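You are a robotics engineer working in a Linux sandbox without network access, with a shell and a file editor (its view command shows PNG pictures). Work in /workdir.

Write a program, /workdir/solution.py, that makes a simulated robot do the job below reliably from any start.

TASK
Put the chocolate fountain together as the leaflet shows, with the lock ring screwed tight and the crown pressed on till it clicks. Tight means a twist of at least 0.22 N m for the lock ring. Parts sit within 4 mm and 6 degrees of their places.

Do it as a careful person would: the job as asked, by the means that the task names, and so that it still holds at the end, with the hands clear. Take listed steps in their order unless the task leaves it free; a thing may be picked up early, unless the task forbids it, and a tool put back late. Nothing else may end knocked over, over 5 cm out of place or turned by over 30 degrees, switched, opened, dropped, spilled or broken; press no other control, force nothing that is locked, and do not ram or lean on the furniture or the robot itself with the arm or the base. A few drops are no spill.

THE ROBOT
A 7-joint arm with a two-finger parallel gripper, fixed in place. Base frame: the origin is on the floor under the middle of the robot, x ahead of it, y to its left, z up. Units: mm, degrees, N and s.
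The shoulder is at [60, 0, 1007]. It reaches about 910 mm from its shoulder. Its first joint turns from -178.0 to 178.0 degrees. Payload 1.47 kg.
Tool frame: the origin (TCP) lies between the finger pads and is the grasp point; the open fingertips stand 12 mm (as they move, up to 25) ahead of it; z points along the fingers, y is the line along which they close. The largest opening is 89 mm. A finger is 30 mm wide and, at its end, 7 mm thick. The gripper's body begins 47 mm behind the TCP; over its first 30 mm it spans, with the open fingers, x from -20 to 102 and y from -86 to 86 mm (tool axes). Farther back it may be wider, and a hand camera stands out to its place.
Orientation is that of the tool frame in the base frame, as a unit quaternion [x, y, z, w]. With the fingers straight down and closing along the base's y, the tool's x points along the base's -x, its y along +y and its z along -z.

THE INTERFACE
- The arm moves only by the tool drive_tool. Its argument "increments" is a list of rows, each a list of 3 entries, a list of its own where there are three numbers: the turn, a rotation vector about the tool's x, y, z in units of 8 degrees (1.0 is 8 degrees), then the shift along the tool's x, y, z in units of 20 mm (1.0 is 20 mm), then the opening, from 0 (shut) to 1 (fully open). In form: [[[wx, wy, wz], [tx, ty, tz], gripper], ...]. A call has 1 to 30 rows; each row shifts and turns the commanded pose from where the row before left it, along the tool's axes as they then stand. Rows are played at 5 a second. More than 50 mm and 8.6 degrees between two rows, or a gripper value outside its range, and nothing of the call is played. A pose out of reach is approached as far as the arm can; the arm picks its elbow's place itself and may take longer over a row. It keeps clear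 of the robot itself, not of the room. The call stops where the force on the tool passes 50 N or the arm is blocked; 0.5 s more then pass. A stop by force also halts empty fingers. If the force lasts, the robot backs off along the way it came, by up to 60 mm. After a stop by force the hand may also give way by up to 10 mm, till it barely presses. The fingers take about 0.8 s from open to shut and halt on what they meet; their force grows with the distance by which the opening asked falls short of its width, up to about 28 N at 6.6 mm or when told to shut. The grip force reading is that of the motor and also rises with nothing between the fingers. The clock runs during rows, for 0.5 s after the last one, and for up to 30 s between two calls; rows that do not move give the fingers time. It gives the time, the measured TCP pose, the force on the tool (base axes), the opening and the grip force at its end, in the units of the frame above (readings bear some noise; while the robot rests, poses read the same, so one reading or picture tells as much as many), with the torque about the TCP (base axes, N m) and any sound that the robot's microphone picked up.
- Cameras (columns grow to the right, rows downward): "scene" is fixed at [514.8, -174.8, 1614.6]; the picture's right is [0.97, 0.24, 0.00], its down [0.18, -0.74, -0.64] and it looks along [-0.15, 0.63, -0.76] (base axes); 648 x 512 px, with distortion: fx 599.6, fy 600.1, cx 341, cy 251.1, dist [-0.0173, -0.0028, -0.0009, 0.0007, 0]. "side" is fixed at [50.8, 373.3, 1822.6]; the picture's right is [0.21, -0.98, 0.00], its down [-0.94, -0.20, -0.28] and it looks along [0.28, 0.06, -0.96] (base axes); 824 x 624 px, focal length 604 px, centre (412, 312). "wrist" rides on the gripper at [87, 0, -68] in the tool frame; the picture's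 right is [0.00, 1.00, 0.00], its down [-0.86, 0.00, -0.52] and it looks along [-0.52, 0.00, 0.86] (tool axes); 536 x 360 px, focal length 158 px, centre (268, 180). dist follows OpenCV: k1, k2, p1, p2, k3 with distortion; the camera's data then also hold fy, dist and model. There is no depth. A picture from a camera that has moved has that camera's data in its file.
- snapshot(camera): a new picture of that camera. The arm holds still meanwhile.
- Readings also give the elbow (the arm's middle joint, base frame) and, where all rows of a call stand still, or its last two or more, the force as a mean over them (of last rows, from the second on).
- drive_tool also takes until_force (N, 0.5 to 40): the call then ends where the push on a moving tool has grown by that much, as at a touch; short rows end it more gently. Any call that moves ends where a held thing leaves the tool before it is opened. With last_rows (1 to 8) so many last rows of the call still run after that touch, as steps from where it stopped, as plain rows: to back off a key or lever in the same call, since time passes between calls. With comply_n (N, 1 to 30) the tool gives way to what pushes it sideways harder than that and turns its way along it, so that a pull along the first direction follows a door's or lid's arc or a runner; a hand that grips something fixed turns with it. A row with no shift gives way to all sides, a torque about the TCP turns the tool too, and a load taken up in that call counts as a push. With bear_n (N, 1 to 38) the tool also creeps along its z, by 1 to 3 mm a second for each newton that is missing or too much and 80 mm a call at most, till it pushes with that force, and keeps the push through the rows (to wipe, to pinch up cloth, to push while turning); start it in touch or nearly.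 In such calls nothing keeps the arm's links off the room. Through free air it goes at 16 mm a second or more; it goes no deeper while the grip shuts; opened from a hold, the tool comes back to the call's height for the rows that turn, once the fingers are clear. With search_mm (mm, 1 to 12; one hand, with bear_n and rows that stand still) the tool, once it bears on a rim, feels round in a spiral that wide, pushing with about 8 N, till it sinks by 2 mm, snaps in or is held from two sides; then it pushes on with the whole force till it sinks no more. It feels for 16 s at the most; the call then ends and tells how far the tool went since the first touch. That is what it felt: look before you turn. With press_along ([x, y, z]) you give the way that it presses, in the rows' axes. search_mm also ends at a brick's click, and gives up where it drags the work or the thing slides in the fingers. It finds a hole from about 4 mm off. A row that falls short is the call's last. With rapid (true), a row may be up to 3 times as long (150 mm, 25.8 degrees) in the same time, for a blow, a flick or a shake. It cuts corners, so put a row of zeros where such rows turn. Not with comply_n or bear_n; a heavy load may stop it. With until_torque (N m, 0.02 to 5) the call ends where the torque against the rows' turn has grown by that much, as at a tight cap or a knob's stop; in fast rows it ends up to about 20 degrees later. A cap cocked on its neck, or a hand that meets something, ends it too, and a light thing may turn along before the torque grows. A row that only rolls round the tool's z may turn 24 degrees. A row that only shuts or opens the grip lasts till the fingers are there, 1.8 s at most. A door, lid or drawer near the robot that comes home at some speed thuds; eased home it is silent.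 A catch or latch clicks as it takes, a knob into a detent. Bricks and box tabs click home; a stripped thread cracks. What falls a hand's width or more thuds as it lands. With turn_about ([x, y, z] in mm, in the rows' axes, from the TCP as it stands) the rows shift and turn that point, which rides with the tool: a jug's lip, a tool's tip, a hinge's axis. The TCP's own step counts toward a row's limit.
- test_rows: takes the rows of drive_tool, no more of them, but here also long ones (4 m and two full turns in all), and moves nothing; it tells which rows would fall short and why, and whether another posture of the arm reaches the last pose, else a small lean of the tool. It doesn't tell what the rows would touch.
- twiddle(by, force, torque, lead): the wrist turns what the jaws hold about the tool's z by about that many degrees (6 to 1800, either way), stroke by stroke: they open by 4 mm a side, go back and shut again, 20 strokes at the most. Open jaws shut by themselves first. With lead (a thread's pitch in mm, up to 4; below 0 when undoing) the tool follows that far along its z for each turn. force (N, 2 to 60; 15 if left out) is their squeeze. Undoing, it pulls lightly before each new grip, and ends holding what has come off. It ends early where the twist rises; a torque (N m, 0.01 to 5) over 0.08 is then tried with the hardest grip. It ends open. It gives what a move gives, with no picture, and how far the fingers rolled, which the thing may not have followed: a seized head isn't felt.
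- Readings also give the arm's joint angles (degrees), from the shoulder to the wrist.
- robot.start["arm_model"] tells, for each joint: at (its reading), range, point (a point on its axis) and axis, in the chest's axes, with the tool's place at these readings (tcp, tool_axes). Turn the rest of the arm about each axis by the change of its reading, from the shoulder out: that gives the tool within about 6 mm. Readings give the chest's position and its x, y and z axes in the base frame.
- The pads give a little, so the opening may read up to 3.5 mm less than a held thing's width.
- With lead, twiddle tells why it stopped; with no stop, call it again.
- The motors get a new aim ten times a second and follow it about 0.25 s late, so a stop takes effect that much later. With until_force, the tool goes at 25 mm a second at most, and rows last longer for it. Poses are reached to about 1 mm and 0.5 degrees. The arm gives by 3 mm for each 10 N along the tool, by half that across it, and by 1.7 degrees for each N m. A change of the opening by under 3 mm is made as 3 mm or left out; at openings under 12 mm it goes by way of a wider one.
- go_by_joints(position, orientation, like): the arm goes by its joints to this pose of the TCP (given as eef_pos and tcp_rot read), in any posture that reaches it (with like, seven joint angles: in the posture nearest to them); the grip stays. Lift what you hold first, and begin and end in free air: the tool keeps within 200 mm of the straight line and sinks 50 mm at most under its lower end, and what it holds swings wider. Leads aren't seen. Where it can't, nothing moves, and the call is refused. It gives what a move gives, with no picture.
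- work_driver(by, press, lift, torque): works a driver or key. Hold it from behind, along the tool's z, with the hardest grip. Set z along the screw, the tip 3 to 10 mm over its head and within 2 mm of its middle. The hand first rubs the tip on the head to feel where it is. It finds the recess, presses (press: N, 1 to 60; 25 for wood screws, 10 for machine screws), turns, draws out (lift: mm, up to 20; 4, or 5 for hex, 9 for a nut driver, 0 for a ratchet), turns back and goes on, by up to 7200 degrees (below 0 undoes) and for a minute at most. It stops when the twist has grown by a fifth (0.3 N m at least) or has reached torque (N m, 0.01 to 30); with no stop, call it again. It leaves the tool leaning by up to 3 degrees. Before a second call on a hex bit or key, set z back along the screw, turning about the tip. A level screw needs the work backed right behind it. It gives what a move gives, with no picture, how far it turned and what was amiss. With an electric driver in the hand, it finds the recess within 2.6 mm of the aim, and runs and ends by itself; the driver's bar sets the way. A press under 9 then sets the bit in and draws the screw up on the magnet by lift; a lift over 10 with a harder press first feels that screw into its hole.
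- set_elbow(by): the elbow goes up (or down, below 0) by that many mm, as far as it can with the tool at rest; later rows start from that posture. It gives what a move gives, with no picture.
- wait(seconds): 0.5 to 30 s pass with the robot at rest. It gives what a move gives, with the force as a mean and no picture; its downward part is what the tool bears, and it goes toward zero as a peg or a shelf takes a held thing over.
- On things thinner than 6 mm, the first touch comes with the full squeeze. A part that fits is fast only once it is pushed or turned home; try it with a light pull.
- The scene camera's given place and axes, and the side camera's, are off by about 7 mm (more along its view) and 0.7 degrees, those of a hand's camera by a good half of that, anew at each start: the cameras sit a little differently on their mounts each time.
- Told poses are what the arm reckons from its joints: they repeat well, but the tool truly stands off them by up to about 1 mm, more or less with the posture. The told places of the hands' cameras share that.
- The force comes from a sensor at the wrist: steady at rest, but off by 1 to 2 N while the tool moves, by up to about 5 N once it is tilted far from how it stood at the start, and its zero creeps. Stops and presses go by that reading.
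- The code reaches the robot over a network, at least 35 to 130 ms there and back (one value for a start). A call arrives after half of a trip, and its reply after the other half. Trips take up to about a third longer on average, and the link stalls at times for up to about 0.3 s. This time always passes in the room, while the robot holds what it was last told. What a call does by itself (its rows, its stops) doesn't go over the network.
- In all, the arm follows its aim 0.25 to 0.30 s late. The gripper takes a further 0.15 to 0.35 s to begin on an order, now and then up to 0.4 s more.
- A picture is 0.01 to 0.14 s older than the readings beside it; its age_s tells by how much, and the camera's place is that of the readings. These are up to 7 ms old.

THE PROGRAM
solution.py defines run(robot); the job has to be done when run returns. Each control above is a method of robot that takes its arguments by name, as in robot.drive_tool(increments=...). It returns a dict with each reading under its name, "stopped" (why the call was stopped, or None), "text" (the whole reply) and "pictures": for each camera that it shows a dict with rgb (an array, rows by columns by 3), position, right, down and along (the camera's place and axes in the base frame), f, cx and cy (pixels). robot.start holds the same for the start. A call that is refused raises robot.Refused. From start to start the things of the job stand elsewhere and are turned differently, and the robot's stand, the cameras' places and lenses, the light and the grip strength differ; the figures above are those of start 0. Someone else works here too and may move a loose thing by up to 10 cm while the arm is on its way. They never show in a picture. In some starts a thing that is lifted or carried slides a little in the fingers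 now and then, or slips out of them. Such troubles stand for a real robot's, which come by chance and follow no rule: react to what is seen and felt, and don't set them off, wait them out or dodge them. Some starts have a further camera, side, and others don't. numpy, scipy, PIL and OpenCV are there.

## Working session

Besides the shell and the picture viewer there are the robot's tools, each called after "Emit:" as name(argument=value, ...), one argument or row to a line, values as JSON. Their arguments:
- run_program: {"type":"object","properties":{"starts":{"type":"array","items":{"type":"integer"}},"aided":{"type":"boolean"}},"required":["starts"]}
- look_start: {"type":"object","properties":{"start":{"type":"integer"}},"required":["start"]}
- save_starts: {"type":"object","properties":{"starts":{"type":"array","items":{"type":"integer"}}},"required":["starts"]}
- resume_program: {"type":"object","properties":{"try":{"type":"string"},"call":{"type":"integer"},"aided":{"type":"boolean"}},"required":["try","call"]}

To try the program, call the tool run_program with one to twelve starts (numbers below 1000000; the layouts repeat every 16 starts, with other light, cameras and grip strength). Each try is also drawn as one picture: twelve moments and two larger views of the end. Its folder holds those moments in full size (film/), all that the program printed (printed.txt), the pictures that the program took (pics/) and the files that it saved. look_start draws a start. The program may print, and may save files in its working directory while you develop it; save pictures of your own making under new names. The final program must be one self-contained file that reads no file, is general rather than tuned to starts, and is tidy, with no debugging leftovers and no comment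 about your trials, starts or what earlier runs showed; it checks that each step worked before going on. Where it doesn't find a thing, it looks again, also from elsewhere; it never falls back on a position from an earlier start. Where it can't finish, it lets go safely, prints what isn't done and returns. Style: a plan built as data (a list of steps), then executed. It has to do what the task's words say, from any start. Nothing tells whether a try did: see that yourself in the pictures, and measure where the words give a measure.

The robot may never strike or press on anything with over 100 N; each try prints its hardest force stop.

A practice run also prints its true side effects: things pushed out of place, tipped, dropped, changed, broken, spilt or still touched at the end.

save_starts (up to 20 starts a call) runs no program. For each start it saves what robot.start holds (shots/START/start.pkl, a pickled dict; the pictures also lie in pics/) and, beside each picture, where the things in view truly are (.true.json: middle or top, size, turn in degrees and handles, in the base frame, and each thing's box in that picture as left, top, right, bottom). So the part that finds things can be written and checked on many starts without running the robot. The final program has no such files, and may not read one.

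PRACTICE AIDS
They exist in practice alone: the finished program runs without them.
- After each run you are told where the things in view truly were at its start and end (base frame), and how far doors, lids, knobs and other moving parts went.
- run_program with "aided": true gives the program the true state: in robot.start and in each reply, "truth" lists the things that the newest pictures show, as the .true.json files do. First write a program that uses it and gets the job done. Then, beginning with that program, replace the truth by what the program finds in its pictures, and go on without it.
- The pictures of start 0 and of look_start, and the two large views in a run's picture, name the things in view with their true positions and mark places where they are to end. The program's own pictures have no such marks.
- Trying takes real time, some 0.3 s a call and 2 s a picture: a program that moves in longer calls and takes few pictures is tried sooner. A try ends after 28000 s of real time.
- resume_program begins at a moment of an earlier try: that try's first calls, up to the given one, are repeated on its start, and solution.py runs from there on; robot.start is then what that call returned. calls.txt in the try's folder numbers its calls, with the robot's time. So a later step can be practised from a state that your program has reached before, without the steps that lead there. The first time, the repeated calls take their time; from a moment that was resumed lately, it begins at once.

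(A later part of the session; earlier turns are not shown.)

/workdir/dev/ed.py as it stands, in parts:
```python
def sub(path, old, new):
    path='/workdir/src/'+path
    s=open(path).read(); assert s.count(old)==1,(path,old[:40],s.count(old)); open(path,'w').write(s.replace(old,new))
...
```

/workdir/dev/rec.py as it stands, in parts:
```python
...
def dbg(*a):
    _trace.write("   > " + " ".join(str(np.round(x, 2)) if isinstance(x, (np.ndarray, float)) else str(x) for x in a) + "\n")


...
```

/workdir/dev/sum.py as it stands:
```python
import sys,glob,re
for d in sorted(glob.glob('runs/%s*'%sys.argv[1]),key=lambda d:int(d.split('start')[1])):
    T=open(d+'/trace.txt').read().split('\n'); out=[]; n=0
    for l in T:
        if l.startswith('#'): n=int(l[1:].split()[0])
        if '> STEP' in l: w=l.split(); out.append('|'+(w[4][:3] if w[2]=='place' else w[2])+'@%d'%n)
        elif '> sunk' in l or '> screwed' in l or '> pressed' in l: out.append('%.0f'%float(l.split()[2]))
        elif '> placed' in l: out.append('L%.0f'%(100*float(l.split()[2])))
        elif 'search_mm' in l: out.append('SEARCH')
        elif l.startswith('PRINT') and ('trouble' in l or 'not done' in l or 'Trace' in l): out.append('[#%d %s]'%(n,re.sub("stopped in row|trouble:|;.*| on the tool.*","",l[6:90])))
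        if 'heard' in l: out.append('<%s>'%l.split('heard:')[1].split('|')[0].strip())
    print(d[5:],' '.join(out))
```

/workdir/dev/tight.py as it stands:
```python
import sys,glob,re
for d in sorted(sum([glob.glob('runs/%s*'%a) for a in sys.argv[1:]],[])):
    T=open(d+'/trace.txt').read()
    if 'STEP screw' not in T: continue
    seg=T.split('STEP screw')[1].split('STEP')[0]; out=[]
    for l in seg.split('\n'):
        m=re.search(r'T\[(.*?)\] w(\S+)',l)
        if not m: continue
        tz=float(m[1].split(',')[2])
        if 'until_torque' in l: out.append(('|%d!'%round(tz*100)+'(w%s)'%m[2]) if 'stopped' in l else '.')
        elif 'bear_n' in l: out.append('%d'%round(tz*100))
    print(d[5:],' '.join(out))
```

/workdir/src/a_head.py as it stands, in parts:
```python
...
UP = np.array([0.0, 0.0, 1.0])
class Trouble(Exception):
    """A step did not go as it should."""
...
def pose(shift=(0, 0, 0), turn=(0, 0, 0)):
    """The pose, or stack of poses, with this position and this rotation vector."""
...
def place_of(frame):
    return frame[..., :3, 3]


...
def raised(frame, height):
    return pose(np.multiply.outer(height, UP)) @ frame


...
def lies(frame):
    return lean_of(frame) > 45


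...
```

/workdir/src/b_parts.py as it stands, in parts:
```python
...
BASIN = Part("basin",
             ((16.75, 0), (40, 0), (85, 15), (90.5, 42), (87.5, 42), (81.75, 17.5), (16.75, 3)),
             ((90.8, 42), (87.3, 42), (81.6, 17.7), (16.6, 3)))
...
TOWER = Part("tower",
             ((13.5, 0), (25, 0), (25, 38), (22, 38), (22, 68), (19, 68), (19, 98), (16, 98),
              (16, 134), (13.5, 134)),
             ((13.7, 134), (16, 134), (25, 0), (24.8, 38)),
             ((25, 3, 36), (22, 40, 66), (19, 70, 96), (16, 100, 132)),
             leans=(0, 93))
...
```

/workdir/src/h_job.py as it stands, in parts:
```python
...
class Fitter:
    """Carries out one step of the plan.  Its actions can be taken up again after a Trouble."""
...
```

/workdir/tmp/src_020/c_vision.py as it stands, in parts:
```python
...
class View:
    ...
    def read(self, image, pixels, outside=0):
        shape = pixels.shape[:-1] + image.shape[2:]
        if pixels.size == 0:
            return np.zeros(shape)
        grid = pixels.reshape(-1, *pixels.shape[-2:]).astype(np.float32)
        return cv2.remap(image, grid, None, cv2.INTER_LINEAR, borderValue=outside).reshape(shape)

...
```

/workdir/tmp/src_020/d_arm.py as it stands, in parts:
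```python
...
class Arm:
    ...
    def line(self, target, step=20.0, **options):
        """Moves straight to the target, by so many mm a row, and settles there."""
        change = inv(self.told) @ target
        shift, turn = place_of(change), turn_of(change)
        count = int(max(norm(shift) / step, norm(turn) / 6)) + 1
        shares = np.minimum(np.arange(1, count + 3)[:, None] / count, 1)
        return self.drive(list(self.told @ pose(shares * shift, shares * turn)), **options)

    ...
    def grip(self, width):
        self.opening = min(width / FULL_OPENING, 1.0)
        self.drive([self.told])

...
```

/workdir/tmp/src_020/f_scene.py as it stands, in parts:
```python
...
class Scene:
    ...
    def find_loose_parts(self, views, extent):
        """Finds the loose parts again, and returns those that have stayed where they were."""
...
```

```bash
cd /workdir && cat src/g_route.py src/h_job.py; cat build.sh sab.sh; cat tmp/s1.py tmp/sab.py
```

```text
# ------------------------------------------------------------------------------------ routes

@dataclass(frozen=True)
class Route:
    """The poses of the tool on the way of a step."""

    over_part: np.ndarray
    grasp: np.ndarray
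    lifted: np.ndarray
    over_seat: np.ndarray
    seated: np.ndarray


def at_height(frames, height):
    return raised(frames, height - frames[..., 2, 3])


def awkwardness(chain, scene, part, grip, joints, aim):
    """For each posture, how near it comes to the end of a joint's range or to touching a thing."""
    def short_of(margin, wanted):
        return (np.maximum(1 - margin / wanted, 0) ** 2).reshape(len(joints), -1).max(1)

    tool, points, axes = chain.forward(joints)
    cost = 3 * norm(place_of(tool - aim), axis=1)
    cost += 20 * short_of(np.minimum(joints - chain.limits[:, 0], chain.limits[:, 1] - joints), 35)
    cost += 20 * short_of(joints[:, 3] - 25, 35) + 4 * short_of(np.abs(joints[:, 5]), 25)
    hand = hand_spheres(grip.opening)
    elbow, wrist = points[:, 3], points[:, 5]
    links = [wrist + side * 40 * axes[:, 5] for side in (-1, 1)]
    links += [wrist + share * (elbow - wrist) for share in (0.25, 0.5, 1.0)]
    centres = np.concatenate([carry(tool, hand[:, :3]), np.stack(links, 1)], 1)
    radii = np.r_[hand[:, 3], [55] * len(links)]
    of_arm = np.arange(len(radii)) >= len(hand)
    of_body = np.flatnonzero(hand[:, 2] < -55)
    heights = centres[..., 2] - radii - scene.table
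    cost += 30 * short_of(heights[:, of_arm], 70) + 60 * short_of(heights[:, of_body] - TRAY_RIM, 12)
    column = np.hypot(chain.radius(centres), np.maximum(centres[..., 2] - chain.shoulder[2], 0))
    cost += 30 * short_of(column[:, :-2] - radii[:-2] - 85, 60)
    for other, frame in scene.things(but=part):
        gaps = other.distance(carry(inv(frame), centres)) - radii
        cost += 30 * short_of(gaps[:, of_arm], 50)
        if other not in scene.built or lies(scene.places[part]):
            cost += 40 * short_of(gaps, 25)
    return cost


def plan_route(arm, scene, part, grip, seat, blocked):
    """Chooses from which side, and how tilted, the hand takes a part and sets it down on a seat.

    It avoids the directions of the grasps that were blocked before.
    """
    chain, start, holds = arm.chain, scene.places[part], grip.holds()
    widest = 150 if max(grip.tilts) <= 30 else 90
    swings = np.linspace(-widest, widest, 13)
    sides = chain.bearing(place_of(start)) + swings
    if lies(start):
        sides = heading(-start[2, :3]) + np.arange(0, 360, 20 if lean_of(start) > 135 else 180)
    choice, first, second = map(np.array, zip(*product(range(len(holds)), sides, swings)))
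    grasp = start @ spin(first) @ holds[choice]
    seated = (pose(part.middle(seat)) @ spin(chain.bearing(place_of(seat)) + second)
              @ pose(-part.middle(seat)) @ seat @ holds[choice])
    over_seat = raised(seated, scene.top(but=part) + 20 - seat[2, 3])
    over_part = at_height(grasp, scene.top() + 55)
    lifted = over_part if lies(start) else at_height(grasp, over_seat[:, 2, 3])
    ways = np.stack([over_part, grasp, lifted, over_seat, seated], 1)
    joints, here = np.tile(arm.joints, (len(ways), 1)), np.tile(arm.tool, (len(ways), 1, 1))
    cost = 0.05 * np.degrees(np.arccos(-holds[choice, 2, 2]))
    for tool in blocked:
        cost += 10 * (grasp[:, :3, 1] @ tool[:3, 1]) ** 8
    for leg, count in enumerate((12, 6, 3, 12, 4)):
        worst = np.zeros(len(ways))
        for share in np.linspace(0, 1, count + 1)[1:]:
            aim = chain.between(here, ways[:, leg], share)
            before, joints = joints, chain.follow(joints, aim)
            worst = np.maximum(worst, awkwardness(chain, scene, part, grip, joints, aim))
            cost += norm(joints - before, axis=1) / 150
        cost += worst
        here = ways[:, leg]
    for i in np.argsort(cost)[:15]:
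        path = [chain.between(a, b, share) for a, b in zip([arm.tool, *ways[i]], ways[i])
                for share in (0.2, 0.4, 0.6, 0.8, 1.0)]
        dbg("route", part.name, choice[i], first[i], second[i], cost[i], joints[i].round())
        if cost[i] < 250 and arm.reaches(path):
            return Route(*ways[i])
    raise Trouble(f"the {part.name} is out of reach")


# ---------------------------------------------------------------------------------- assembly

class Fitter:
    """Carries out one step of the plan.  Its actions can be taken up again after a Trouble."""

    def __init__(self, arm, scene, step):
        self.arm, self.scene, self.step = arm, scene, step
        self.part, self.grip = step.part, step.grip
        self.route = None
        self.blocked = []
        self.misses = 0
        self.felt_seat = False
        self.sure = self.part is AUGER  # of where the part is: the auger's cup is fixed to the tray

    # The part in the hand

    @property
    def held(self):
        return self.arm.tool @ self.scene.in_hand[self.part]

    @property
    def gap(self):
        """How far the held part is above its seat."""
        return self.held[2, 3] - self.scene.seat(self.step)[2, 3]

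    def has_part(self):
        """Whether the shut fingers stand as far apart as the part is wide."""
        return self.arm.opening == 0 and abs(self.arm.width - self.grip.width) < 3.5 + self.grip.width / 25

    def check_hold(self):
        """Looks at how the part sits in the fingers now, and returns that view."""
        if not self.has_part():
            raise Trouble(f"the {self.part.name} is not in the fingers")
        view, pivot = self.scene.look(), pose(place_of(self.arm.tool @ self.grip.contact))
        if self.grip.play:
            frame = track(self.part, self.held, view, pivot, self.grip.play, self.scene.things())
            dbg("hold", place_of(inv(pivot) @ frame @ inv(self.held) @ pivot), turn_of(inv(pivot) @ frame @ inv(self.held) @ pivot), float(likeness(self.part, frame, [view], self.scene.things())), "centre", self.part.middle(frame), "lean", lean_of(frame))
            self.scene.in_hand[self.part] = inv(self.arm.tool) @ frame
        return view

    def aim(self, seat, height):
        """The tool's pose that has the held part upright and this high over a seat."""
        mouth = carry(self.held, [self.step.mouth * UP])[0]
        upright = np.degrees(np.cross(self.held[:3, 2], UP))
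        return pose(place_of(seat) + (height + self.step.mouth) * UP, upright) @ pose(-mouth) @ self.arm.tool

    def move(self, target, step=5.0):
        """Moves straight where nothing should be in the way."""
        stopped = self.arm.line(target, step, until_force=6)
        if stopped:
            raise Trouble(stopped)

    def rise(self):
        height = self.scene.top() + 55
        if self.arm.tool[2, 3] < height - 5:
            self.arm.line(at_height(self.arm.told, height))

    # Placing

    def place(self):
        """Takes the part and lowers it onto the fountain."""
        arm, scene, step = self.arm, self.scene, self.step
        if self.has_part() and self.grip is step.grip:
            self.move(at_height(arm.tool, self.route.over_seat[2, 3]))
        else:
            if self.route or self.part not in scene.places:
                self.take_stock()
            if self.part in scene.built:
                return
            self.set_upright()
            self.take(step.grip, scene.seat(step))
        arm.travel(self.route.over_seat)
        for height in step.stops:
            self.line_up(height)
        self.lower()
        self.let_go(scene.seat(step))
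        self.felt_seat = True
        views = [scene.look()]
        if not scene.is_home(step, views):
            raise Trouble(f"the {self.part.name} is not to be seen on its seat")
        scene.build_in(step, views)

    def take_stock(self):
        """Looks at everything anew after a mishap, farther round each time that the part isn't found."""
        scene, part = self.scene, self.part
        if part in scene.in_hand:
            scene.last_seen[part] = part.middle(self.held)
            scene.in_hand.clear()
        self.rise()
        self.arm.grip(FULL_OPENING)
        views = scene.sweep(ASIDE[self.misses % len(ASIDE)])
        scene.find_fountain(views)
        if scene.is_home(self.step, views):
            return scene.build_in(self.step, views)
        self.sure = part in scene.find_loose_parts(views, min(150 + 75 * self.misses, 400))
        if part in scene.places:
            self.felt_seat = False
        elif self.felt_seat:
            scene.build_in(self.step, views)
        else:
            self.misses += 1
            raise Trouble(f"the {part.name} is not to be seen")

    def set_upright(self):
        """Turns a part that has fallen over upright, setting it down after each quarter turn."""
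        arm, scene, part = self.arm, self.scene, self.part
        for quarters in (2, 1):
            if round(lean_of(scene.places[part]) / 90) == quarters:
                grip = RESCUE_GRIPS[part, quarters]
                spot = carry(scene.places[part], [grip.spot[1] * UP])[0]
                spot[2] = scene.table + TRAY_FLOOR + max(grip.spot[1], 24)
                self.take(grip, pose(spot, (0, 90 * (quarters - 1), 0)) @ pose(-grip.spot[1] * UP))
                arm.travel(self.route.over_seat)
                arm.line(self.route.seated, step=5, until_force=4)
                self.let_go(self.held)
                self.take_stock()
        if lies(scene.places[part]):
            raise Trouble(f"the {part.name} has fallen over")

    def take(self, grip, seat):
        """Lifts the part, if it stays where it is all the while that the hand comes down."""
        arm, scene, part = self.arm, self.scene, self.part
        self.grip = grip
        self.route = plan_route(arm, scene, part, grip, seat, self.blocked)
        hold = inv(scene.places[part]) @ self.route.grasp
        arm.travel(self.route.over_part)
        arm.grip(self.grip.opening)
        for height in (part.height - self.grip.spot[1] + 30, 0):
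            self.check_place()
            if arm.line(raised(scene.places[part] @ hold, height), 15 if height else 5, until_force=6):
                self.blocked.append(arm.tool)
                raise Trouble(f"the hand met something beside the {part.name}")
        self.check_place()
        self.close_on(hold)
        self.move(raised(arm.told, 45), step=10)
        self.check_hold()
        arm.travel(self.route.lifted)

    def check_place(self):
        if not self.scene.still_there(self.part, [self.scene.look()]) and not self.sure:
            raise Trouble(f"the {self.part.name} is not where it was")

    def close_on(self, hold):
        arm, scene, part = self.arm, self.scene, self.part
        arm.grip(0)
        if not self.has_part():
            arm.grip(self.grip.opening)
            scene.lose(part)
            self.blocked.append(arm.tool)
            raise Trouble(f"the fingers missed the {part.name}")
        in_hand = inv(arm.tool) @ scene.places.pop(part)
        off_middle = (in_hand @ hold @ self.grip.contact)[1, 3]
        scene.in_hand[part] = pose((0, -off_middle, 0)) @ in_hand
        dbg("grasp err", place_of(in_hand @ hold), turn_of(in_hand @ hold), "width", arm.width)

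    def line_up(self, height):
        """Brings the part to this height over its seat, and corrects by what the camera sees."""
        scene, step = self.scene, self.step
        self.move(self.aim(scene.seat(step), height))
        if not scene.follow_fountain([self.check_hold()], step.onto):
            self.move(at_height(self.arm.told, self.route.over_seat[2, 3]))
            scene.find_fountain(scene.sweep())
            raise Trouble("the fountain was not where it had been")
        self.move(self.aim(scene.seat(step), height - 1))

    def lower(self):
        """Lowers the part till it rests on its seat, feeling for the way wherever it catches."""
        for _ in range(4):
            self.arm.line(raised(self.arm.told, -self.gap - 10), step=2.5, until_force=5)
            self.check_hold()
            dbg("sunk", self.gap)
            if self.part is RING and self.gap < -5:
                self.put_back(pose(RING.height * UP, (180, 0, 0)))
                raise Trouble("the lock ring passes over the thread: it is upside down")
            if self.gap < self.step.slack:
                return
            self.arm.feel_for_hole(3)
        raise Trouble(f"the {self.part.name} catches {self.gap:.0f} mm over its seat")

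    def put_back(self, flip=np.eye(4)):
        """Sets the held part down where it came from; flip tells how it differs from what it seems."""
        arm, route = self.arm, self.route
        arm.line(at_height(arm.told, route.over_seat[2, 3]), step=10)
        arm.travel(route.over_seat, route.lifted)
        arm.line(raised(route.grasp, -3), step=5, until_force=4)
        self.check_hold()
        self.let_go(self.held @ flip)

    def let_go(self, frame):
        self.arm.grip(self.grip.opening)
        self.scene.in_hand.clear()
        self.scene.places[self.part] = frame
        self.rise()

    # Fastening

    def screw(self):
        """Runs the ring down its thread stroke by stroke, till it is tight."""
        arm, scene = self.arm, self.scene
        arm.grip(self.grip.opening)
        hold = spin(arm.chain.bearing(place_of(scene.places[RING])) + STROKE_END) @ self.grip.holds()[0]
        self.come_over(hold)
        self.move(scene.places[RING] @ hold)
        idle = arm.torque[2]
        for _ in range(12):
            arm.grip(0)
            if not self.has_part():
                raise Trouble("the fingers missed the lock ring")
            start = arm.told
            resists = arm.roll(2 * STROKE_END, 5, THREAD_PITCH, until_torque=TIGHT / 2)
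            scene.places[RING] = raised(scene.places[RING], arm.told[2, 3] - start[2, 3])
            if resists and self.tighten(idle):
                gap = scene.places[RING][2, 3] - scene.seat(self.step)[2, 3]
                dbg("screwed", gap)
                if gap > self.step.slack:
                    raise Trouble(f"the lock ring binds {gap:.0f} mm over its seat")
                return self.let_go(scene.seat(self.step))
            arm.grip(self.grip.width + 12)
            arm.roll(arm.swing - STROKE_END, 22)
        raise Trouble("the lock ring does not get tight")

    def tighten(self, idle):
        """Turns on in small steps, bearing down so that the base stays, till the twist holds."""
        twists = [0.0]
        while len(twists) < 9 and self.has_part():
            self.arm.roll(1.5, 1.5, bear_n=4)
            twists.append(self.arm.torque[2] - idle)
            if min(twists[-2:]) > TIGHT:
                print(f"lock ring tightened with {twists[-1]:.2f} N m")
                return True
        return False

    def press(self):
        """Pushes on the crown's rim with both fingertips, harder each time, till it clicks."""
        arm, scene = self.arm, self.scene
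        self.rise()
        arm.grip(self.grip.width)
        facing = spin(arm.chain.bearing(place_of(scene.places[CROWN])))
        upright, tilted = facing @ self.grip.holds()
        in_reach = arm.reaches([at_height(scene.places[CROWN] @ upright, scene.top() + 75)])
        hold = upright if in_reach else tilted @ pose((15, 0, 0))
        self.come_over(hold)
        self.move(raised(scene.places[CROWN] @ hold, 8))
        for force in (5, 15, 24, 32, 40):
            arm.line(raised(arm.told, -12 - 0.8 * force), step=2, until_force=force)
            gap = (arm.tool @ inv(hold))[2, 3] - scene.seat(self.step)[2, 3]
            dbg("pressed", gap)
            if "snap" in arm.heard or "click" in arm.heard:
                print("the crown clicked")
                return self.rise()
            if abs(gap) > 2 * self.step.slack:
                break
        self.rise()
        raise Trouble("the crown did not click")

    def come_over(self, hold):
        """Brings the empty hand over its hold on the part, making sure where the fountain is."""
        scene = self.scene
        self.rise()
        self.arm.travel(at_height(scene.places[self.part] @ hold, scene.top() + 55))
        if not scene.follow_fountain([scene.look()], self.part):
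            scene.find_fountain(scene.sweep())
            raise Trouble("the fountain was not where it had been")

    # Giving up

    def back_off(self):
        """Sets down a part that is still held, and takes the hand clear."""
        if self.scene.in_hand and self.has_part():
            self.put_back()
        elif self.has_part():
            self.arm.grip(self.grip.opening)
        self.rise()


def carry_out(robot, action):
    """Tries an action a few times; returns whether it worked."""
    for _ in range(ATTEMPTS):
        try:
            action()
            return True
        except (Trouble, robot.Refused) as trouble:
            print("trouble:", trouble)
    return False


def run(robot):
    arm = Arm(robot)
    scene = Scene(robot, arm)
    to_do = list(PLAN)
    if carry_out(robot, scene.survey):
        while to_do:
            fitter = Fitter(arm, scene, to_do[0])
            dbg("STEP", to_do[0])
            if not carry_out(robot, getattr(fitter, to_do[0].action)):
                carry_out(robot, fitter.back_off)
                break
            to_do.pop(0)
        carry_out(robot, lambda: arm.travel(scene.rest_pose()))
    print("not done: " + ", ".join(map(str, to_do)) if to_do else "the fountain is put together")


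#!/bin/bash
cd /workdir
if [ "$1" = final ]; then cat src/[a-z]_*.py | grep -v '^\s*dbg(' > solution.py; else cat src/[a-z]_*.py dev/rec.py > solution.py; fi
python3 -m py_compile solution.py && wc -l solution.py
#!/bin/bash
cd /workdir; cat src/[a-z]_*.py $1 tmp/sab.py dev/rec.py > solution.py; python3 -m py_compile solution.py

SABOTAGE = {
    (398, 344): {"lock ring": (0, 0, 0, "flip"), "crown": (-10, 110, 105, 170)},
    (323, 526): {"tower": (-20, 110, 0, None), "crown": (0, 70, 88, 100)},
    (493, -66): {"tower": (-130, 110, 0, None), "crown": (0, 200, 100, 130)},
}


_check_hold = Fitter.check_hold
_done = set()


def _sab(self):
    view = _check_hold(self)
    arm, scene, part = self.arm, self.scene, self.part
    b = place_of(scene.places[BASE])
    key = min(SABOTAGE, key=lambda k: norm(b[:2] - k))
    if part.name in SABOTAGE[key] and part not in _done:
        _done.add(part)
        way, dist, lean, height = SABOTAGE[key][part.name]
        ang = scene.bearing + way
        u = np.array([np.cos(np.radians(ang)), np.sin(np.radians(ang)), 0])
        if height is None:
            arm.line(raised(arm.told, -45), step=5, until_force=4)
            arm.grip(self.grip.opening)
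            arm.line(raised(arm.told, 60))
            arm.grip(0)
            arm.line(pose(-45 * u) @ arm.told)
            arm.line(raised(arm.told, -45))
            arm.line(pose(dist * u) @ arm.told, step=12)
            arm.line(raised(arm.told, 60))
            dbg("SABOTAGE", part.name)
            raise Trouble("sabotage " + part.name)
        if height == "flip":
            self.put_back(pose(part.height * UP, (180, 0, 0)))
            raise Trouble("sabotage " + part.name)
        arm.line(raised(arm.told, 20 + max(height - 65, 0)))
        height = min(height, 65)
        p = place_of(arm.told)
        arm.line(pose(p + dist * u, lean * np.cross(UP, u)) @ pose(-p) @ arm.told)
        arm.line(raised(arm.told, height - 65), until_force=5)
        arm.grip(self.grip.opening)
        arm.line(raised(arm.told, 100))
        arm.grip(0)
        dbg("SABOTAGE", part.name)
        raise Trouble("sabotage " + part.name)
    return view


Fitter.check_hold = _sab
```

```bash
cd /workdir; cat t.sh; ls runs | tail -5; W=170 ./t.sh 021_start8 55 185 | grep -v "^ *$" | grep -E "near|upright|route|trouble|SABOT|grasp err|sunk|STEP|search" | head -50
```

```text
#!/bin/bash
# t.sh run from to
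d=runs/$1
awk -v a=${2:-0} -v b=${3:-9999} '/^#/{n=substr($1,2)+0} n>=a&&n<=b' $d/trace.txt | sed -e 's/mean force.*\]//' -e 's/: the force on the tool changed by as much.*/ F/' -e "s/{'until_force': \([0-9.]*\)}/uf\1/" -e 's/  */ /g' -e 's/, /,/g' -e 's/\[ /[/g' | cut -c1-${W:-230}
020_start4
020_start8
021_start10
021_start12
021_start8
PRINT trouble: sabotage lock ring
 > route lock ring 0 73.21 15.0 38.39 [49. 7. 10. 156. 149. 45. -172.]
 > grasp err [0.12 0.58 -0.12] [-0.27 0.12 0.19] width 54.0
 > near lock ring 0.45 (array([229.8,418.3,786.3]),np.float64(89.1))
 > upright 0.0
 > route lock ring 0 -87.62 0.0 121.59 [6. 75. 60. 158. 7. -83. -65.]
 > route lock ring 0 -87.62 15.0 137.64 [-20. 92. 71. 161. 13. -61. -103.]
 > route lock ring 0 -87.62 -15.0 142.12 [29. 65. 52. 152. 24. -95. -38.]
 > grasp err [0.19 0.05 0.12] [0. 0.05 0.02] width 53.2
 > near lock ring 0.51 (array([231.9,414.5,768.1]),np.float64(1.7))
 > upright 0.51
 > near crown 0.46 (array([159.8,472.5,773.9]),np.float64(4.0))
 > upright 0.47
 > near tower 0.36 (array([100.4,529.1,826.2]),np.float64(0.5))
 > upright 0.37
 > route lock ring 0 142.44 75.0 1.17 [27. 11. 19. 123. -5. 46. -71.]
 > grasp err [0.3 -0.14 0.37] [-0. 0. -0.26] width 52.8
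 > sunk -0.89
 > STEP screw the lock ring
```

```bash
cd /workdir && W=170 ./t.sh 021_start8 340 490 | grep -E "near|upright|route|trouble|SABOT|grasp err|sunk|STEP|search" | head -40; echo; W=170 ./t.sh 021_start10 120 170 | grep -E "near|upright|route|trouble|SABOT|grasp err|sunk|STEP|search" | head -24; echo;  W=170 ./t.sh 021_start12 120 300 | grep -E "near|upright|trouble|SABOT|grasp err|sunk|STEP|search|again tower" | head -40
```

```text
 > sunk 2.02
 > STEP place the crown
 > route crown 0 178.08 100.0 1.42 [20. 1. 26. 111. -1. 68. -99.]
 > grasp err [-0.63 -0.37 0.77] [0.23 -0.12 0.2 ] width 52.4
 > SABOTAGE crown
PRINT trouble: sabotage crown
 > near crown 0.36 (array([170.6,429.6,774.8]),np.float64(175.9))
 > upright 0.16
 > route crown 0 209.34 -75.0 10.59 [-4. -76. 109. 132. 21. 40. 92.]
 > grasp err [0.52 -0.87 0.37] [0.06 -0.06 -0.12] width 40.0
 > near crown 0.24 (array([178.1,430.9,782.9]),np.float64(74.9))
 > upright 0.0
 > route crown 2 -0.55 -75.0 6.27 [-16. -61. 114. 131. -5. 37. 111.]
 > grasp err [0.19 0.46 -0.21] [0.06 -0.07 0.13] width 52.8
 > route crown 0 148.12 75.0 1.3 [29. 1. 16. 111. -0. 68. -75.]
 > grasp err [0.72 -0.08 0.27] [-0.02 -0.17 0.31] width 52.8
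 > sunk -0.42
 > STEP press the crown

 > SABOTAGE tower
PRINT trouble: sabotage tower
 > near tower 0.25 (array([104.9,738.6,782.4]),np.float64(95.2))
 > upright 0.0
 > route tower 5 19.29 -60.0 2009.31 [121. 92. -56. 46. -54. 69. 125.]
 > route tower 5 19.29 -30.0 2253.71 [140. 93. -75. 84. -84. 30. 175.]
 > route tower 5 19.29 -75.0 2268.77 [113. 103. -82. 21. -15. 88. 106.]
 > route tower 5 19.29 -45.0 2405.53 [80. 119. -60. -31. -59. 72. 106.]
 > route tower 5 19.29 0.0 2584.14 [94. 127. 50. -23. -53. -37. 12.]
 > route tower 5 19.29 -15.0 2655.34 [61. 130. -48. -50. -88. 32. 119.]
 > route tower 5 19.29 15.0 2698.01 [82. 137. -1. -51. 129. 19. -126.]
 > route tower 5 19.29 30.0 3190.38 [82. 135. 13. -44. 104. 43. -109.]
 > route tower 5 19.29 60.0 3412.55 [67. 109. 28. -3. 80. 83. -109.]
 > route tower 5 19.29 45.0 3503.23 [77. 126. 23. -31. 91. 66. -105.]
 > route tower 5 19.29 75.0 3794.31 [65. 110. 57. -4. 43. 99. -103.]
 > route tower 5 19.29 -90.0 5723.95 [113. 95. -64. 13. -18. 107. 98.]
 > route tower 4 19.29 0.0 6291.53 [97. 45. -16. 100. -177. 53. 189.]
 > route tower 4 19.29 -60.0 6331.25 [113. 73. -25. 55. -75. 70. 125.]
 > route tower 4 19.29 -45.0 6477.81 [86. 123. -30. -37. -65. 65. 90.]
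PRINT trouble: the tower is out of reach
 > route tower 5 19.29 -60.0 1868.02 [122. 92. -57. 46. -52. 68. 125.]
 > route tower 5 19.29 -15.0 2063.23 [131. 143. -121. 98. 1. -11. 147.]
 > route tower 5 19.29 -45.0 2250.06 [80. 118. -61. -31. -58. 73. 106.]
 > route tower 5 19.29 0.0 2250.83 [120. 129. -101. 81. 61. -41. 76.]

 > SABOTAGE tower
PRINT trouble: sabotage tower
 > near tower 0.08 (array([232.8,265.7,782.1]),np.float64(96.1))
 > search tower 0.14 [-60.86 180.92 761.48]
PRINT trouble: the tower is not to be seen
 > near tower 0.17 (array([180.2,107.6,781.9]),np.float64(96.0))
 > search tower 0.13 [-52.74 191.39 761.67]
PRINT trouble: the tower is not to be seen
 > near tower 0.18 (array([114.8,149.4,780.4]),np.float64(91.3))
 > search tower 0.09 [-18.18 176.69 761.38]
PRINT trouble: the tower is not to be seen
 > near tower 0.3 (array([229.9,-63.5,777.8]),np.float64(92.3))
 > upright 0.0
 > again tower 0.12 16.22 [227.36 3.53 780.39]
PRINT trouble: the tower is not where it was
 > again tower 0.28 0.22 [227.39 3.42 780.39]
 > again tower 0.0 None [227.23 3.5 780.39]
 > again tower 0.05 12.11 [227.27 3.65 780.39]
 > again tower 0.03 12.27 [227.52 3.76 780.39]
PRINT trouble: the fingers missed the tower
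 > near tower 0.28 (array([232.1,-64. ,781.3]),np.float64(91.4))
 > upright 0.0
 > again tower 0.0 None [227.31 2.86 782.89]
PRINT trouble: the tower is not where it was
 > again tower 0.28 1.2 [227.61 2.88 782.88]
 > again tower 0.0 None [227.53 2.94 782.88]
 > again tower 0.0 None [227.42 2.95 782.88]
 > again tower 0.0 None [227.37 2.95 782.88]
PRINT trouble: the fingers missed the tower
```

```bash
cd /workdir && W=170 ./t.sh 021_start8 55 490 | grep -E "again (lock|crown)|trouble|route (lock|crown)|grasp err" | head -60; cat runs/021_start12/printed.txt | tail -5; ls runs/021_start12
```

```text
PRINT trouble: sabotage lock ring
 > again lock ring 0.53 1.16 [217.45 419.18 777.28]
 > again crown 0.48 0.55 [157.47 476.45 760.51]
 > route lock ring 0 73.21 15.0 38.39 [49. 7. 10. 156. 149. 45. -172.]
 > again lock ring 0.69 0.47 [217.6 419.46 777.27]
 > again lock ring 0.55 0.75 [217.08 419.95 777.24]
 > again lock ring 0.56 1.54 [216.77 420.39 777.19]
 > grasp err [0.12 0.58 -0.12] [-0.27 0.12 0.19] width 54.0
 > again lock ring 0.43 9.74 [219.86 412.15 789.25]
 > again crown 0.48 0.34 [157.5 476.25 760.51]
 > route lock ring 0 -87.62 0.0 121.59 [6. 75. 60. 158. 7. -83. -65.]
 > route lock ring 0 -87.62 15.0 137.64 [-20. 92. 71. 161. 13. -61. -103.]
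 > route lock ring 0 -87.62 -15.0 142.12 [29. 65. 52. 152. 24. -95. -38.]
 > again lock ring 0.47 2.15 [229.91 427.3 786.21]
 > again lock ring 0.69 1.06 [229.62 428.09 786.25]
 > again lock ring 0.73 1.32 [229.47 428.44 786.28]
 > grasp err [0.19 0.05 0.12] [0. 0.05 0.02] width 53.2
 > again lock ring 0.25 5.27 [229.91 418.85 776.64]
 > again crown 0.47 4.53 [158.78 473.93 760.5 ]
 > route lock ring 0 142.44 75.0 1.17 [27. 11. 19. 123. -5. 46. -71.]
 > again lock ring 0.56 0.13 [231.92 414.38 759.21]
 > again lock ring 0.32 0.78 [231.93 414.15 759.22]
 > again lock ring 0.28 1.33 [231.98 414.37 759.22]
 > grasp err [0.3 -0.14 0.37] [-0. 0. -0.26] width 52.8
 > grasp err [0.11 -1.8 -0.25] [0.02 -0.25 -0.26] width 32.1
 > grasp err [0.39 -0.61 -0.05] [-0.25 0.01 0.03] width 12.0
 > grasp err [0.59 0.72 -0.06] [0.04 0.22 0. ] width 51.7
 > grasp err [0.63 0.59 -0.15] [-0.02 -0.2 -0.15] width 45.6
 > grasp err [-0.11 0.07 -0.33] [0.02 -0.16 0.09] width 40.0
 > route crown 0 178.08 100.0 1.42 [20. 1. 26. 111. -1. 68. -99.]
 > again crown 0.66 1.57 [159.42 472.33 759.91]
 > again crown 0.36 0.27 [159.29 472.19 759.91]
 > again crown 0.37 0.19 [159.32 472.21 759.92]
 > grasp err [-0.63 -0.37 0.77] [0.23 -0.12 0.2 ] width 52.4
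PRINT trouble: sabotage crown
 > route crown 0 209.34 -75.0 10.59 [-4. -76. 109. 132. 21. 40. 92.]
 > again crown 0.45 0.69 [170.85 430.8 788.24]
 > again crown 0.39 0.57 [170.7 430.72 788.24]
 > again crown 0.33 0.6 [170.51 430.59 788.24]
 > grasp err [0.52 -0.87 0.37] [0.06 -0.06 -0.12] width 40.0
 > again crown 0.06 4.52 [165.14 429.87 785.21]
 > route crown 2 -0.55 -75.0 6.27 [-16. -61. 114. 131. -5. 37. 111.]
 > again crown 0.23 0.87 [164.77 431.35 779.4 ]
 > again crown 0.46 0.26 [164.66 431.41 779.41]
 > again crown 0.44 0.6 [164.6 431.48 779.44]
 > grasp err [0.19 0.46 -0.21] [0.06 -0.07 0.13] width 52.8
 > again crown 0.46 1.55 [190.55 430.67 760.85]
 > route crown 0 148.12 75.0 1.3 [29. 1. 16. 111. -0. 68. -75.]
 > again crown 0.63 1.58 [190.4 430.84 760.85]
 > again crown 0.41 0.79 [190.17 431.29 760.83]
 > again crown 0.3 0.84 [189.91 431.21 760.82]
 > grasp err [0.72 -0.08 0.27] [-0.02 -0.17 0.31] width 52.8
trouble: the tower is not where it was
trouble: the fingers missed the tower
trouble: the tower is not where it was
trouble: the fingers missed the tower
not done: place the tower, place the auger, place the large tier, place the medium tier, place the small tier, place the crown, press the crown
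calls.txt
film
film.png
log.pkl
pics
printed.txt
solution.py
trace.txt
```

```bash
cd /workdir && cat > tmp/e.py <<'EOF'
exec(open('dev/ed.py').read())
sub('h_job.py', '''        self.sure = part in scene.find_loose_parts(views, min(150 + 75 * self.misses, 400))
''', '''        stayed = scene.find_loose_parts(views, min(150 + 75 * self.misses, 300))
        self.sure = part in stayed and not lies(scene.places[part])
''')
EOF
cat dev/ed.py; python3 tmp/e.py
cat > tmp/sab.py <<'EOF'


_check_hold = Fitter.check_hold
_done = set()
_free = []


def _sab(self):
    view = _check_hold(self)
    arm, scene, part = self.arm, self.scene, self.part
    if part is BASIN and not _free:
        _free.append(place_of(self.held))
    if part is TOWER and part not in _done:
        _done.add(part)
        u = (_free[0] - place_of(self.held)) * (1, 1, 0)
        u /= norm(u)
        p = place_of(arm.told)
        arm.line(raised(arm.told, 150))
        p = np.array([*_free[0][:2], p[2] - 25]) - 40 * u
        arm.line(pose(p + 150 * UP, 0 * np.cross(UP, u)) @ pose(-place_of(arm.told)) @ arm.told)
        arm.line(pose(p, -25 * np.cross(UP, u)) @ pose(-place_of(arm.told)) @ arm.told, until_force=5)
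        arm.grip(88)
        arm.line(raised(arm.told, 100))
        arm.grip(0)
        dbg("SABOTAGE", part.name)
        raise Trouble("sabotage " + part.name)
    return view


Fitter.check_hold = _sab
EOF
echo "" > tmp/s1.py; ./sab.sh tmp/s1.py; grep -n "stayed" src/h_job.py
```

```text
def sub(path, old, new):
    path='/workdir/src/'+path
    s=open(path).read(); assert s.count(old)==1,(path,old[:40],s.count(old)); open(path,'w').write(s.replace(old,new))
def between(path, a, b, new):
    path='/workdir/src/'+path
    s=open(path).read(); i=s.index(a); j=s.index(b,i) if b else len(s); open(path,'w').write(s[:i]+new+s[j:])
95:        stayed = scene.find_loose_parts(views, min(150 + 75 * self.misses, 300))
96:        self.sure = part in stayed and not lies(scene.places[part])
```

Emit:
run_program(
  starts=[10,12,3],
  aided=true,
)

```text
start 10: the program ran to its end; ended at 599 s after 307 calls; force stops 0; side effects: none; picture: runs/022_start10/film.png
truly, at the start (base frame, mm): chocolate fountain base middle [323.0, 526.0, 804.0], turned -179.0 degrees; fountain basin middle [137.0, 768.0, 782.0], turned -145.0 degrees; fountain tower middle [9.0, 677.0, 828.0], turned -45.0 degrees; auger middle [593.0, 423.0, 841.0], turned -53.0 degrees; large fountain tier middle [644.0, 318.0, 777.0], turned -53.0 degrees; medium fountain tier middle [526.0, 216.0, 777.0], turned -53.0 degrees; small fountain tier middle [484.0, 335.0, 777.0], turned -53.0 degrees; lock ring middle [125.0, 561.0, 769.0], turned -45.0 degrees; fountain crown middle [67.0, 619.0, 774.0], turned -45.0 degrees; fountain basin tray middle [145.0, 697.0, 763.0], turned -45.0 degrees
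truly, at the end (base frame, mm): chocolate fountain base middle [323.0, 526.0, 804.0], turned -180.0 degrees; fountain basin middle [322.0, 526.0, 834.0], turned 171.0 degrees; fountain tower middle [322.0, 526.0, 900.0], turned -100.0 degrees; auger middle [322.0, 526.0, 917.0], turned -32.0 degrees; large fountain tier middle [323.0, 526.0, 869.0], turned -3.0 degrees; medium fountain tier middle [322.0, 526.0, 901.0], turned -30.0 degrees; small fountain tier middle [323.0, 526.0, 933.0], turned -28.0 degrees; lock ring middle [323.0, 526.0, 825.0], turned -70.0 degrees; fountain crown middle [322.0, 526.0, 970.0], turned -71.0 degrees; fountain tier tray middle [558.0, 303.0, 778.0], turned -53.0 degrees
lock ring tightened with 0.52 N m
trouble: sabotage tower
the crown clicked
the fountain is put together

start 12: the program ran to its end; ended at 730 s after 360 calls; force stops 0; side effects: none; picture: runs/022_start12/film.png
truly, at the start (base frame, mm): chocolate fountain base middle [493.0, -66.0, 804.0], turned 50.0 degrees; fountain basin middle [493.0, 276.0, 782.0], turned -86.0 degrees; fountain tower middle [324.0, 347.0, 828.0], turned -86.0 degrees; auger middle [554.0, -269.0, 841.0], turned -90.0 degrees; large fountain tier middle [532.0, -384.0, 777.0], turned -90.0 degrees; medium fountain tier middle [376.0, -394.0, 777.0], turned -90.0 degrees; small fountain tier middle [414.0, -274.0, 777.0], turned -90.0 degrees; lock ring middle [334.0, 183.0, 769.0], turned -86.0 degrees; fountain crown middle [329.0, 265.0, 774.0], turned -86.0 degrees; fountain tier tray middle [454.0, -344.0, 778.0], turned -90.0 degrees
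truly, at the end (base frame, mm): chocolate fountain base middle [493.0, -66.0, 804.0], turned 50.0 degrees; fountain basin middle [493.0, -66.0, 834.0], turned -104.0 degrees; fountain tower middle [493.0, -66.0, 900.0], turned -136.0 degrees; auger middle [492.0, -65.0, 917.0], turned -63.0 degrees; large fountain tier middle [493.0, -66.0, 869.0], turned -42.0 degrees; medium fountain tier middle [493.0, -66.0, 901.0], turned -43.0 degrees; small fountain tier middle [493.0, -66.0, 933.0], turned -61.0 degrees; lock ring middle [492.0, -65.0, 825.0], turned -110.0 degrees; fountain crown middle [493.0, -66.0, 970.0], turned -138.0 degrees; fountain tier tray middle [454.0, -344.0, 778.0], turned -90.0 degrees
lock ring tightened with 0.36 N m
trouble: sabotage tower
trouble: the auger is not to be seen on its seat
trouble: stopped in row 7: the held thing left the tool; the commanded pose is now the measured one
the crown clicked
the fountain is put together

start 3: the program ran to its end; ended at 615 s after 305 calls; force stops 0; side effects: none; picture: runs/022_start3/film.png
truly, at the start (base frame, mm): chocolate fountain base middle [395.0, 341.0, 804.0], turned -98.0 degrees; fountain basin middle [220.0, 552.0, 782.0], turned -38.0 degrees; fountain tower middle [54.0, 472.0, 828.0], turned -38.0 degrees; auger middle [574.0, 255.0, 841.0], turned -35.0 degrees; large fountain tier middle [656.0, 172.0, 777.0], turned -35.0 degrees; medium fountain tier middle [575.0, 38.0, 777.0], turned -35.0 degrees; small fountain tier middle [498.0, 137.0, 777.0], turned -35.0 degrees; lock ring middle [184.0, 372.0, 769.0], turned -38.0 degrees; fountain crown middle [119.0, 422.0, 774.0], turned -38.0 degrees; fountain tier tray middle [579.0,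 130.0, 778.0], turned -35.0 degrees
truly, at the end (base frame, mm): chocolate fountain base middle [394.0, 341.0, 804.0], turned -101.0 degrees; fountain basin middle [395.0, 342.0, 834.0], turned -19.0 degrees; fountain tower middle [395.0, 342.0, 900.0], turned -92.0 degrees; auger middle [395.0, 341.0, 917.0], turned -16.0 degrees; large fountain tier middle [395.0, 342.0, 869.0], turned 10.0 degrees; medium fountain tier middle [395.0, 342.0, 901.0], turned 7.0 degrees; small fountain tier middle [395.0, 342.0, 933.0], turned -7.0 degrees; lock ring middle [394.0, 341.0, 825.0], turned -23.0 degrees; fountain crown middle [395.0, 342.0, 970.0], turned -74.0 degrees; fountain tier tray middle [579.0, 130.0, 778.0], turned -35.0 degrees
lock ring tightened with 0.57 N m
trouble: sabotage tower
the crown clicked
the fountain is put together
```

```bash
cd /workdir && python3 dev/sum.py 022; for s in 10 12 3; do echo == $s; W=170 ./t.sh 022_start$s 105 260 | grep -E "near|upright|route tower|trouble|SABOT|again tower|placed|sunk" | head -30; done; python3 dev/tight.py 022
```

```text
022_start3 |bas@19 2 L63 |loc@43 -0 L52 |screw@67 0 |tow@107 [#124  sabotage tower] L0 -2 L38 |aug@167 -0 L38 |lar@192 -0 L52 |med@219 -0 L28 |sma@246 0 L34 |cro@270 0 L34 |press@294 2 2 1 <snap> -0
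022_start10 |bas@19 1 L66 |loc@43 0 L49 |screw@67 0 |tow@110 [#127  sabotage tower] L0 -5 L44 |aug@170 2 L36 |lar@195 -0 L54 |med@222 0 L24 |sma@249 1 L31 |cro@273 -0 L27 |press@297 2 2 <snap> 0
022_start12 |bas@19 2 L59 |loc@43 0 L53 |screw@67 0 |tow@108 [#125  sabotage tower] L0 -2 L43 |aug@168 -0 L11 [#193  the auger is not to be seen on its seat] L21 |lar@212 -1 L59 |med@239 <thud> [#251   7: the held thing left the tool] L0 0 L35 |sma@298 1 L26 |cro@322 9 SEARCH -0 L33 |press@349 2 2 3 <snap> -0
== 10
 > route tower 2 119.26 25.0 2.04 [40. 11. 22. 111. 8. 41. -32.]
 > again tower 0.21 1.3 [9.23 676.42 760.5 ]
 > again tower 0.24 0.76 [9.6 676.56 760.5 ]
 > again tower 0.31 1.98 [9.49 676.3 760.5 ]
 > SABOTAGE tower
PRINT trouble: sabotage tower
 > placed 0.0 None
 > near tower 0.27 (array([145.2,782.6,825.2]),np.float64(0.7))
 > upright 0.3
 > route tower 3 83.79 -25.0 7.51 [76. 6. -10. 120. -26. 29. 48.]
 > again tower 0.37 0.8 [144.91 781.69 760.66]
 > again tower 0.35 1.12 [144.8 781.59 760.65]
 > again tower 0.51 1.15 [144.53 781.14 760.65]
 > sunk -4.88
 > placed 0.44 [2.08 1.11 0.15]
 > sunk 1.57
 > placed 0.36 [0.44 -0.58 0.02]
 > sunk -0.5
 > placed 0.54 [1.02 -0.46 -0.34]
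 > sunk 0.17
 > placed 0.24 [-3.4 -2.53 0.18]
== 12
 > route tower 0 77.65 25.0 1.11 [-8. -6. -0. 123. -0. 62. -25.]
 > again tower 0.37 1.37 [324.06 347.74 761.47]
 > again tower 0.43 0.92 [323.8 347.87 761.46]
 > again tower 0.42 0.52 [323.91 347.69 761.47]
 > SABOTAGE tower
PRINT trouble: sabotage tower
 > placed 0.0 None
 > near tower 0.38 (array([506.3,270. ,827.2]),np.float64(0.2))
 > upright 0.38
 > route tower 0 131.16 100.0 1.26 [-24. -6. 15. 123. 2. 62. -101.]
 > again tower 0.46 0.32 [506.43 269.81 760.35]
 > again tower 0.49 0.48 [506.27 269.67 760.35]
 > again tower 0.5 0.8 [506.77 269.06 760.38]
 > sunk -1.89
 > placed 0.43 [0.55 0.63 -0.88]
 > sunk -0.28
 > placed 0.11 [-0.59 -0.67 0.02]
PRINT trouble: the auger is not to be seen on its seat
 > placed 0.21 [-0.08 -0.61 -0.06]
 > sunk -1.34
 > placed 0.59 [0.32 -0.89 -0.28]
PRINT trouble: stopped in row 7: the held thing left the tool; the commanded pose is now the measured one
== 3
 > route tower 0 115.66 25.0 1.01 [14. 2. 32. 115. -1. 63. -24.]
 > again tower 0.29 0.62 [54.28 471.82 761.07]
 > again tower 0.41 1.06 [54.2 472.07 761.06]
 > again tower 0.4 0.25 [54.02 471.96 761.06]
 > SABOTAGE tower
PRINT trouble: sabotage tower
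 > placed 0.0 None
 > near tower 0.37 (array([230.2,558.9,826.6]),np.float64(0.1))
 > upright 0.37
 > route tower 0 173.05 75.0 1.6 [14. 2. 32. 115. -1. 63. -74.]
 > again tower 0.5 0.44 [230.29 558.91 759.93]
 > again tower 0.39 0.47 [230.41 558.93 759.93]
 > again tower 0.52 0.63 [230.92 558.72 759.95]
 > sunk -1.8
 > placed 0.38 [0.05 0.95 -0.73]
 > sunk -0.27
 > placed 0.38 [0.28 -0.28 0.03]
 > sunk -0.43
 > placed 0.52 [-0.22 -0.54 -0.23]
 > sunk -0.01
 > placed 0.28 [-0.55 0.34 0.32]
022_start10 . . . . . . . |-3!(w53.3) -4 13 24 22 32 43 53
022_start12 . . . . . . . |-1!(w52.4) 5 -10 36 39 37
022_start3 . . . . . . . |-10!(w52.1) 29 15 39 58
```

```bash
cd /workdir && sed -i 's/-25 \* np.cross/-55 * np.cross/; s/p\[2\] - 25\]/p[2] - 50]/' tmp/sab.py && ./sab.sh tmp/s1.py
```

```text
(no output)
```

Emit:
run_program(
  starts=[12,3,5],
  aided=true,
)

```text
start 12: the program ran to its end; ended at 950 s after 460 calls; force stops 0; side effects: none; picture: runs/023_start12/film.png
truly, at the start (base frame, mm): chocolate fountain base middle [493.0, -66.0, 804.0], turned 50.0 degrees; fountain basin middle [493.0, 276.0, 782.0], turned -86.0 degrees; fountain tower middle [324.0, 347.0, 828.0], turned -86.0 degrees; auger middle [554.0, -269.0, 841.0], turned -90.0 degrees; large fountain tier middle [532.0, -384.0, 777.0], turned -90.0 degrees; medium fountain tier middle [376.0, -394.0, 777.0], turned -90.0 degrees; small fountain tier middle [414.0, -274.0, 777.0], turned -90.0 degrees; lock ring middle [334.0, 183.0, 769.0], turned -86.0 degrees; fountain crown middle [329.0, 265.0, 774.0], turned -86.0 degrees; fountain tier tray middle [454.0, -344.0, 778.0], turned -90.0 degrees
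truly, at the end (base frame, mm): chocolate fountain base middle [493.0, -65.0, 804.0], turned 48.0 degrees; fountain basin middle [493.0, -66.0, 834.0], turned -106.0 degrees; fountain tower middle [493.0, -65.0, 900.0], turned -96.0 degrees; auger middle [492.0, -66.0, 917.0], turned -70.0 degrees; large fountain tier middle [493.0, -65.0, 869.0], turned -39.0 degrees; medium fountain tier middle [494.0, -65.0, 901.0], turned -34.0 degrees; small fountain tier middle [493.0, -65.0, 933.0], turned -61.0 degrees; lock ring middle [492.0, -65.0, 825.0], turned -105.0 degrees; fountain crown middle [493.0, -65.0, 970.0], turned -140.0 degrees; fountain tier tray middle [454.0, -344.0, 778.0], turned -90.0 degrees
trouble: the lock ring is not where it was
lock ring tightened with 0.48 N m
trouble: stopped in row 5: the held thing left the tool; the commanded pose is now the measured one
trouble: sabotage tower
trouble: stopped in row 9: the held thing left the tool; the commanded pose is now the measured one
trouble: stopped in row 7: the held thing left the tool; the commanded pose is now the measured one
the crown clicked
the fountain is put together

start 3: the program ran to its end; ended at 677 s after 340 calls; force stops 0; side effects: none; picture: runs/023_start3/film.png
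truly, at the start (base frame, mm): chocolate fountain base middle [395.0, 341.0, 804.0], turned -98.0 degrees; fountain basin middle [220.0, 552.0, 782.0], turned -38.0 degrees; fountain tower middle [54.0, 472.0, 828.0], turned -38.0 degrees; auger middle [574.0, 255.0, 841.0], turned -35.0 degrees; large fountain tier middle [656.0, 172.0, 777.0], turned -35.0 degrees; medium fountain tier middle [575.0, 38.0, 777.0], turned -35.0 degrees; small fountain tier middle [498.0, 137.0, 777.0], turned -35.0 degrees; lock ring middle [184.0, 372.0, 769.0], turned -38.0 degrees; fountain crown middle [119.0, 422.0, 774.0], turned -38.0 degrees; fountain tier tray middle [579.0, 130.0, 778.0], turned -35.0 degrees
truly, at the end (base frame, mm): chocolate fountain base middle [394.0, 342.0, 804.0], turned -101.0 degrees; fountain basin middle [393.0, 342.0, 834.0], turned -19.0 degrees; fountain tower middle [395.0, 342.0, 900.0], turned -100.0 degrees; auger middle [395.0, 341.0, 917.0], turned -16.0 degrees; large fountain tier middle [395.0, 342.0, 869.0], turned 10.0 degrees; medium fountain tier middle [395.0, 342.0, 901.0], turned 7.0 degrees; small fountain tier middle [395.0, 342.0, 933.0], turned -7.0 degrees; lock ring middle [394.0, 342.0, 825.0], turned -73.0 degrees; fountain crown middle [395.0, 342.0, 970.0], turned -48.0 degrees; fountain tier tray middle [579.0, 130.0, 778.0], turned -35.0 degrees
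lock ring tightened with 0.46 N m
trouble: sabotage tower
the crown clicked
the fountain is put together

start 5: the program ran to its end; ended at 695 s after 293 calls; force stops 0; side effects: none; picture: runs/023_start5/film.png
truly, at the start (base frame, mm): chocolate fountain base middle [416.0, 346.0, 804.0], turned 56.0 degrees; fountain basin middle [235.0, 619.0, 782.0], turned -47.0 degrees; fountain tower middle [58.0, 568.0, 828.0], turned -47.0 degrees; auger middle [650.0, 295.0, 841.0], turned -53.0 degrees; large fountain tier middle [703.0, 190.0, 777.0], turned -53.0 degrees; medium fountain tier middle [585.0, 88.0, 777.0], turned -53.0 degrees; small fountain tier middle [542.0, 206.0, 777.0], turned -53.0 degrees; lock ring middle [169.0, 447.0, 769.0], turned -47.0 degrees; fountain crown middle [114.0, 507.0, 774.0], turned -47.0 degrees; chocolate fountain leaflet middle [643.0, 573.0, 888.0], turned -45.0 degrees; fountain basin tray middle [195.0, 582.0, 763.0], turned -47.0 degrees
truly, at the end (base frame, mm): chocolate fountain base middle [416.0, 346.0, 804.0], turned 54.0 degrees; fountain basin middle [416.0, 346.0, 834.0], turned -58.0 degrees; fountain tower middle [139.0, 663.0, 832.0], turned -46.0 degrees; auger middle [650.0, 295.0, 841.0], turned -53.0 degrees; large fountain tier middle [703.0, 190.0, 777.0], turned -53.0 degrees; medium fountain tier middle [585.0, 88.0, 777.0], turned -53.0 degrees; small fountain tier middle [542.0, 206.0, 777.0], turned -53.0 degrees; lock ring middle [415.0, 346.0, 825.0], turned -86.0 degrees; fountain crown middle [114.0, 507.0, 774.0], turned -47.0 degrees; fountain tier tray middle [616.0, 175.0, 778.0], turned -53.0 degrees
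truly, parts that move: pink bakery box left front ear turns from 90 (shut) to 0 (open) degrees: -0 at the start, -0 to -0 on the way, -0 at the end; pink bakery box front wall turns from 90 (shut) to 0 (open) degrees: 0 at the start, 0 to 0 on the way, 0 at the end; pink bakery box right front ear turns from 90 (shut) to 0 (open) degrees: -0 at the start, -0 to -0 on the way, -0 at the end
lock ring tightened with 0.59 N m
trouble: sabotage tower
trouble: the tower is out of reach
trouble: the tower is out of reach
trouble: the tower is out of reach
trouble: the tower is out of reach
trouble: the tower is out of reach
trouble: the tower is out of reach
trouble: the tower is out of reach
not done: place the tower, place the auger, place the large tier, place the medium tier, place the small tier, place the crown, press the crown
```

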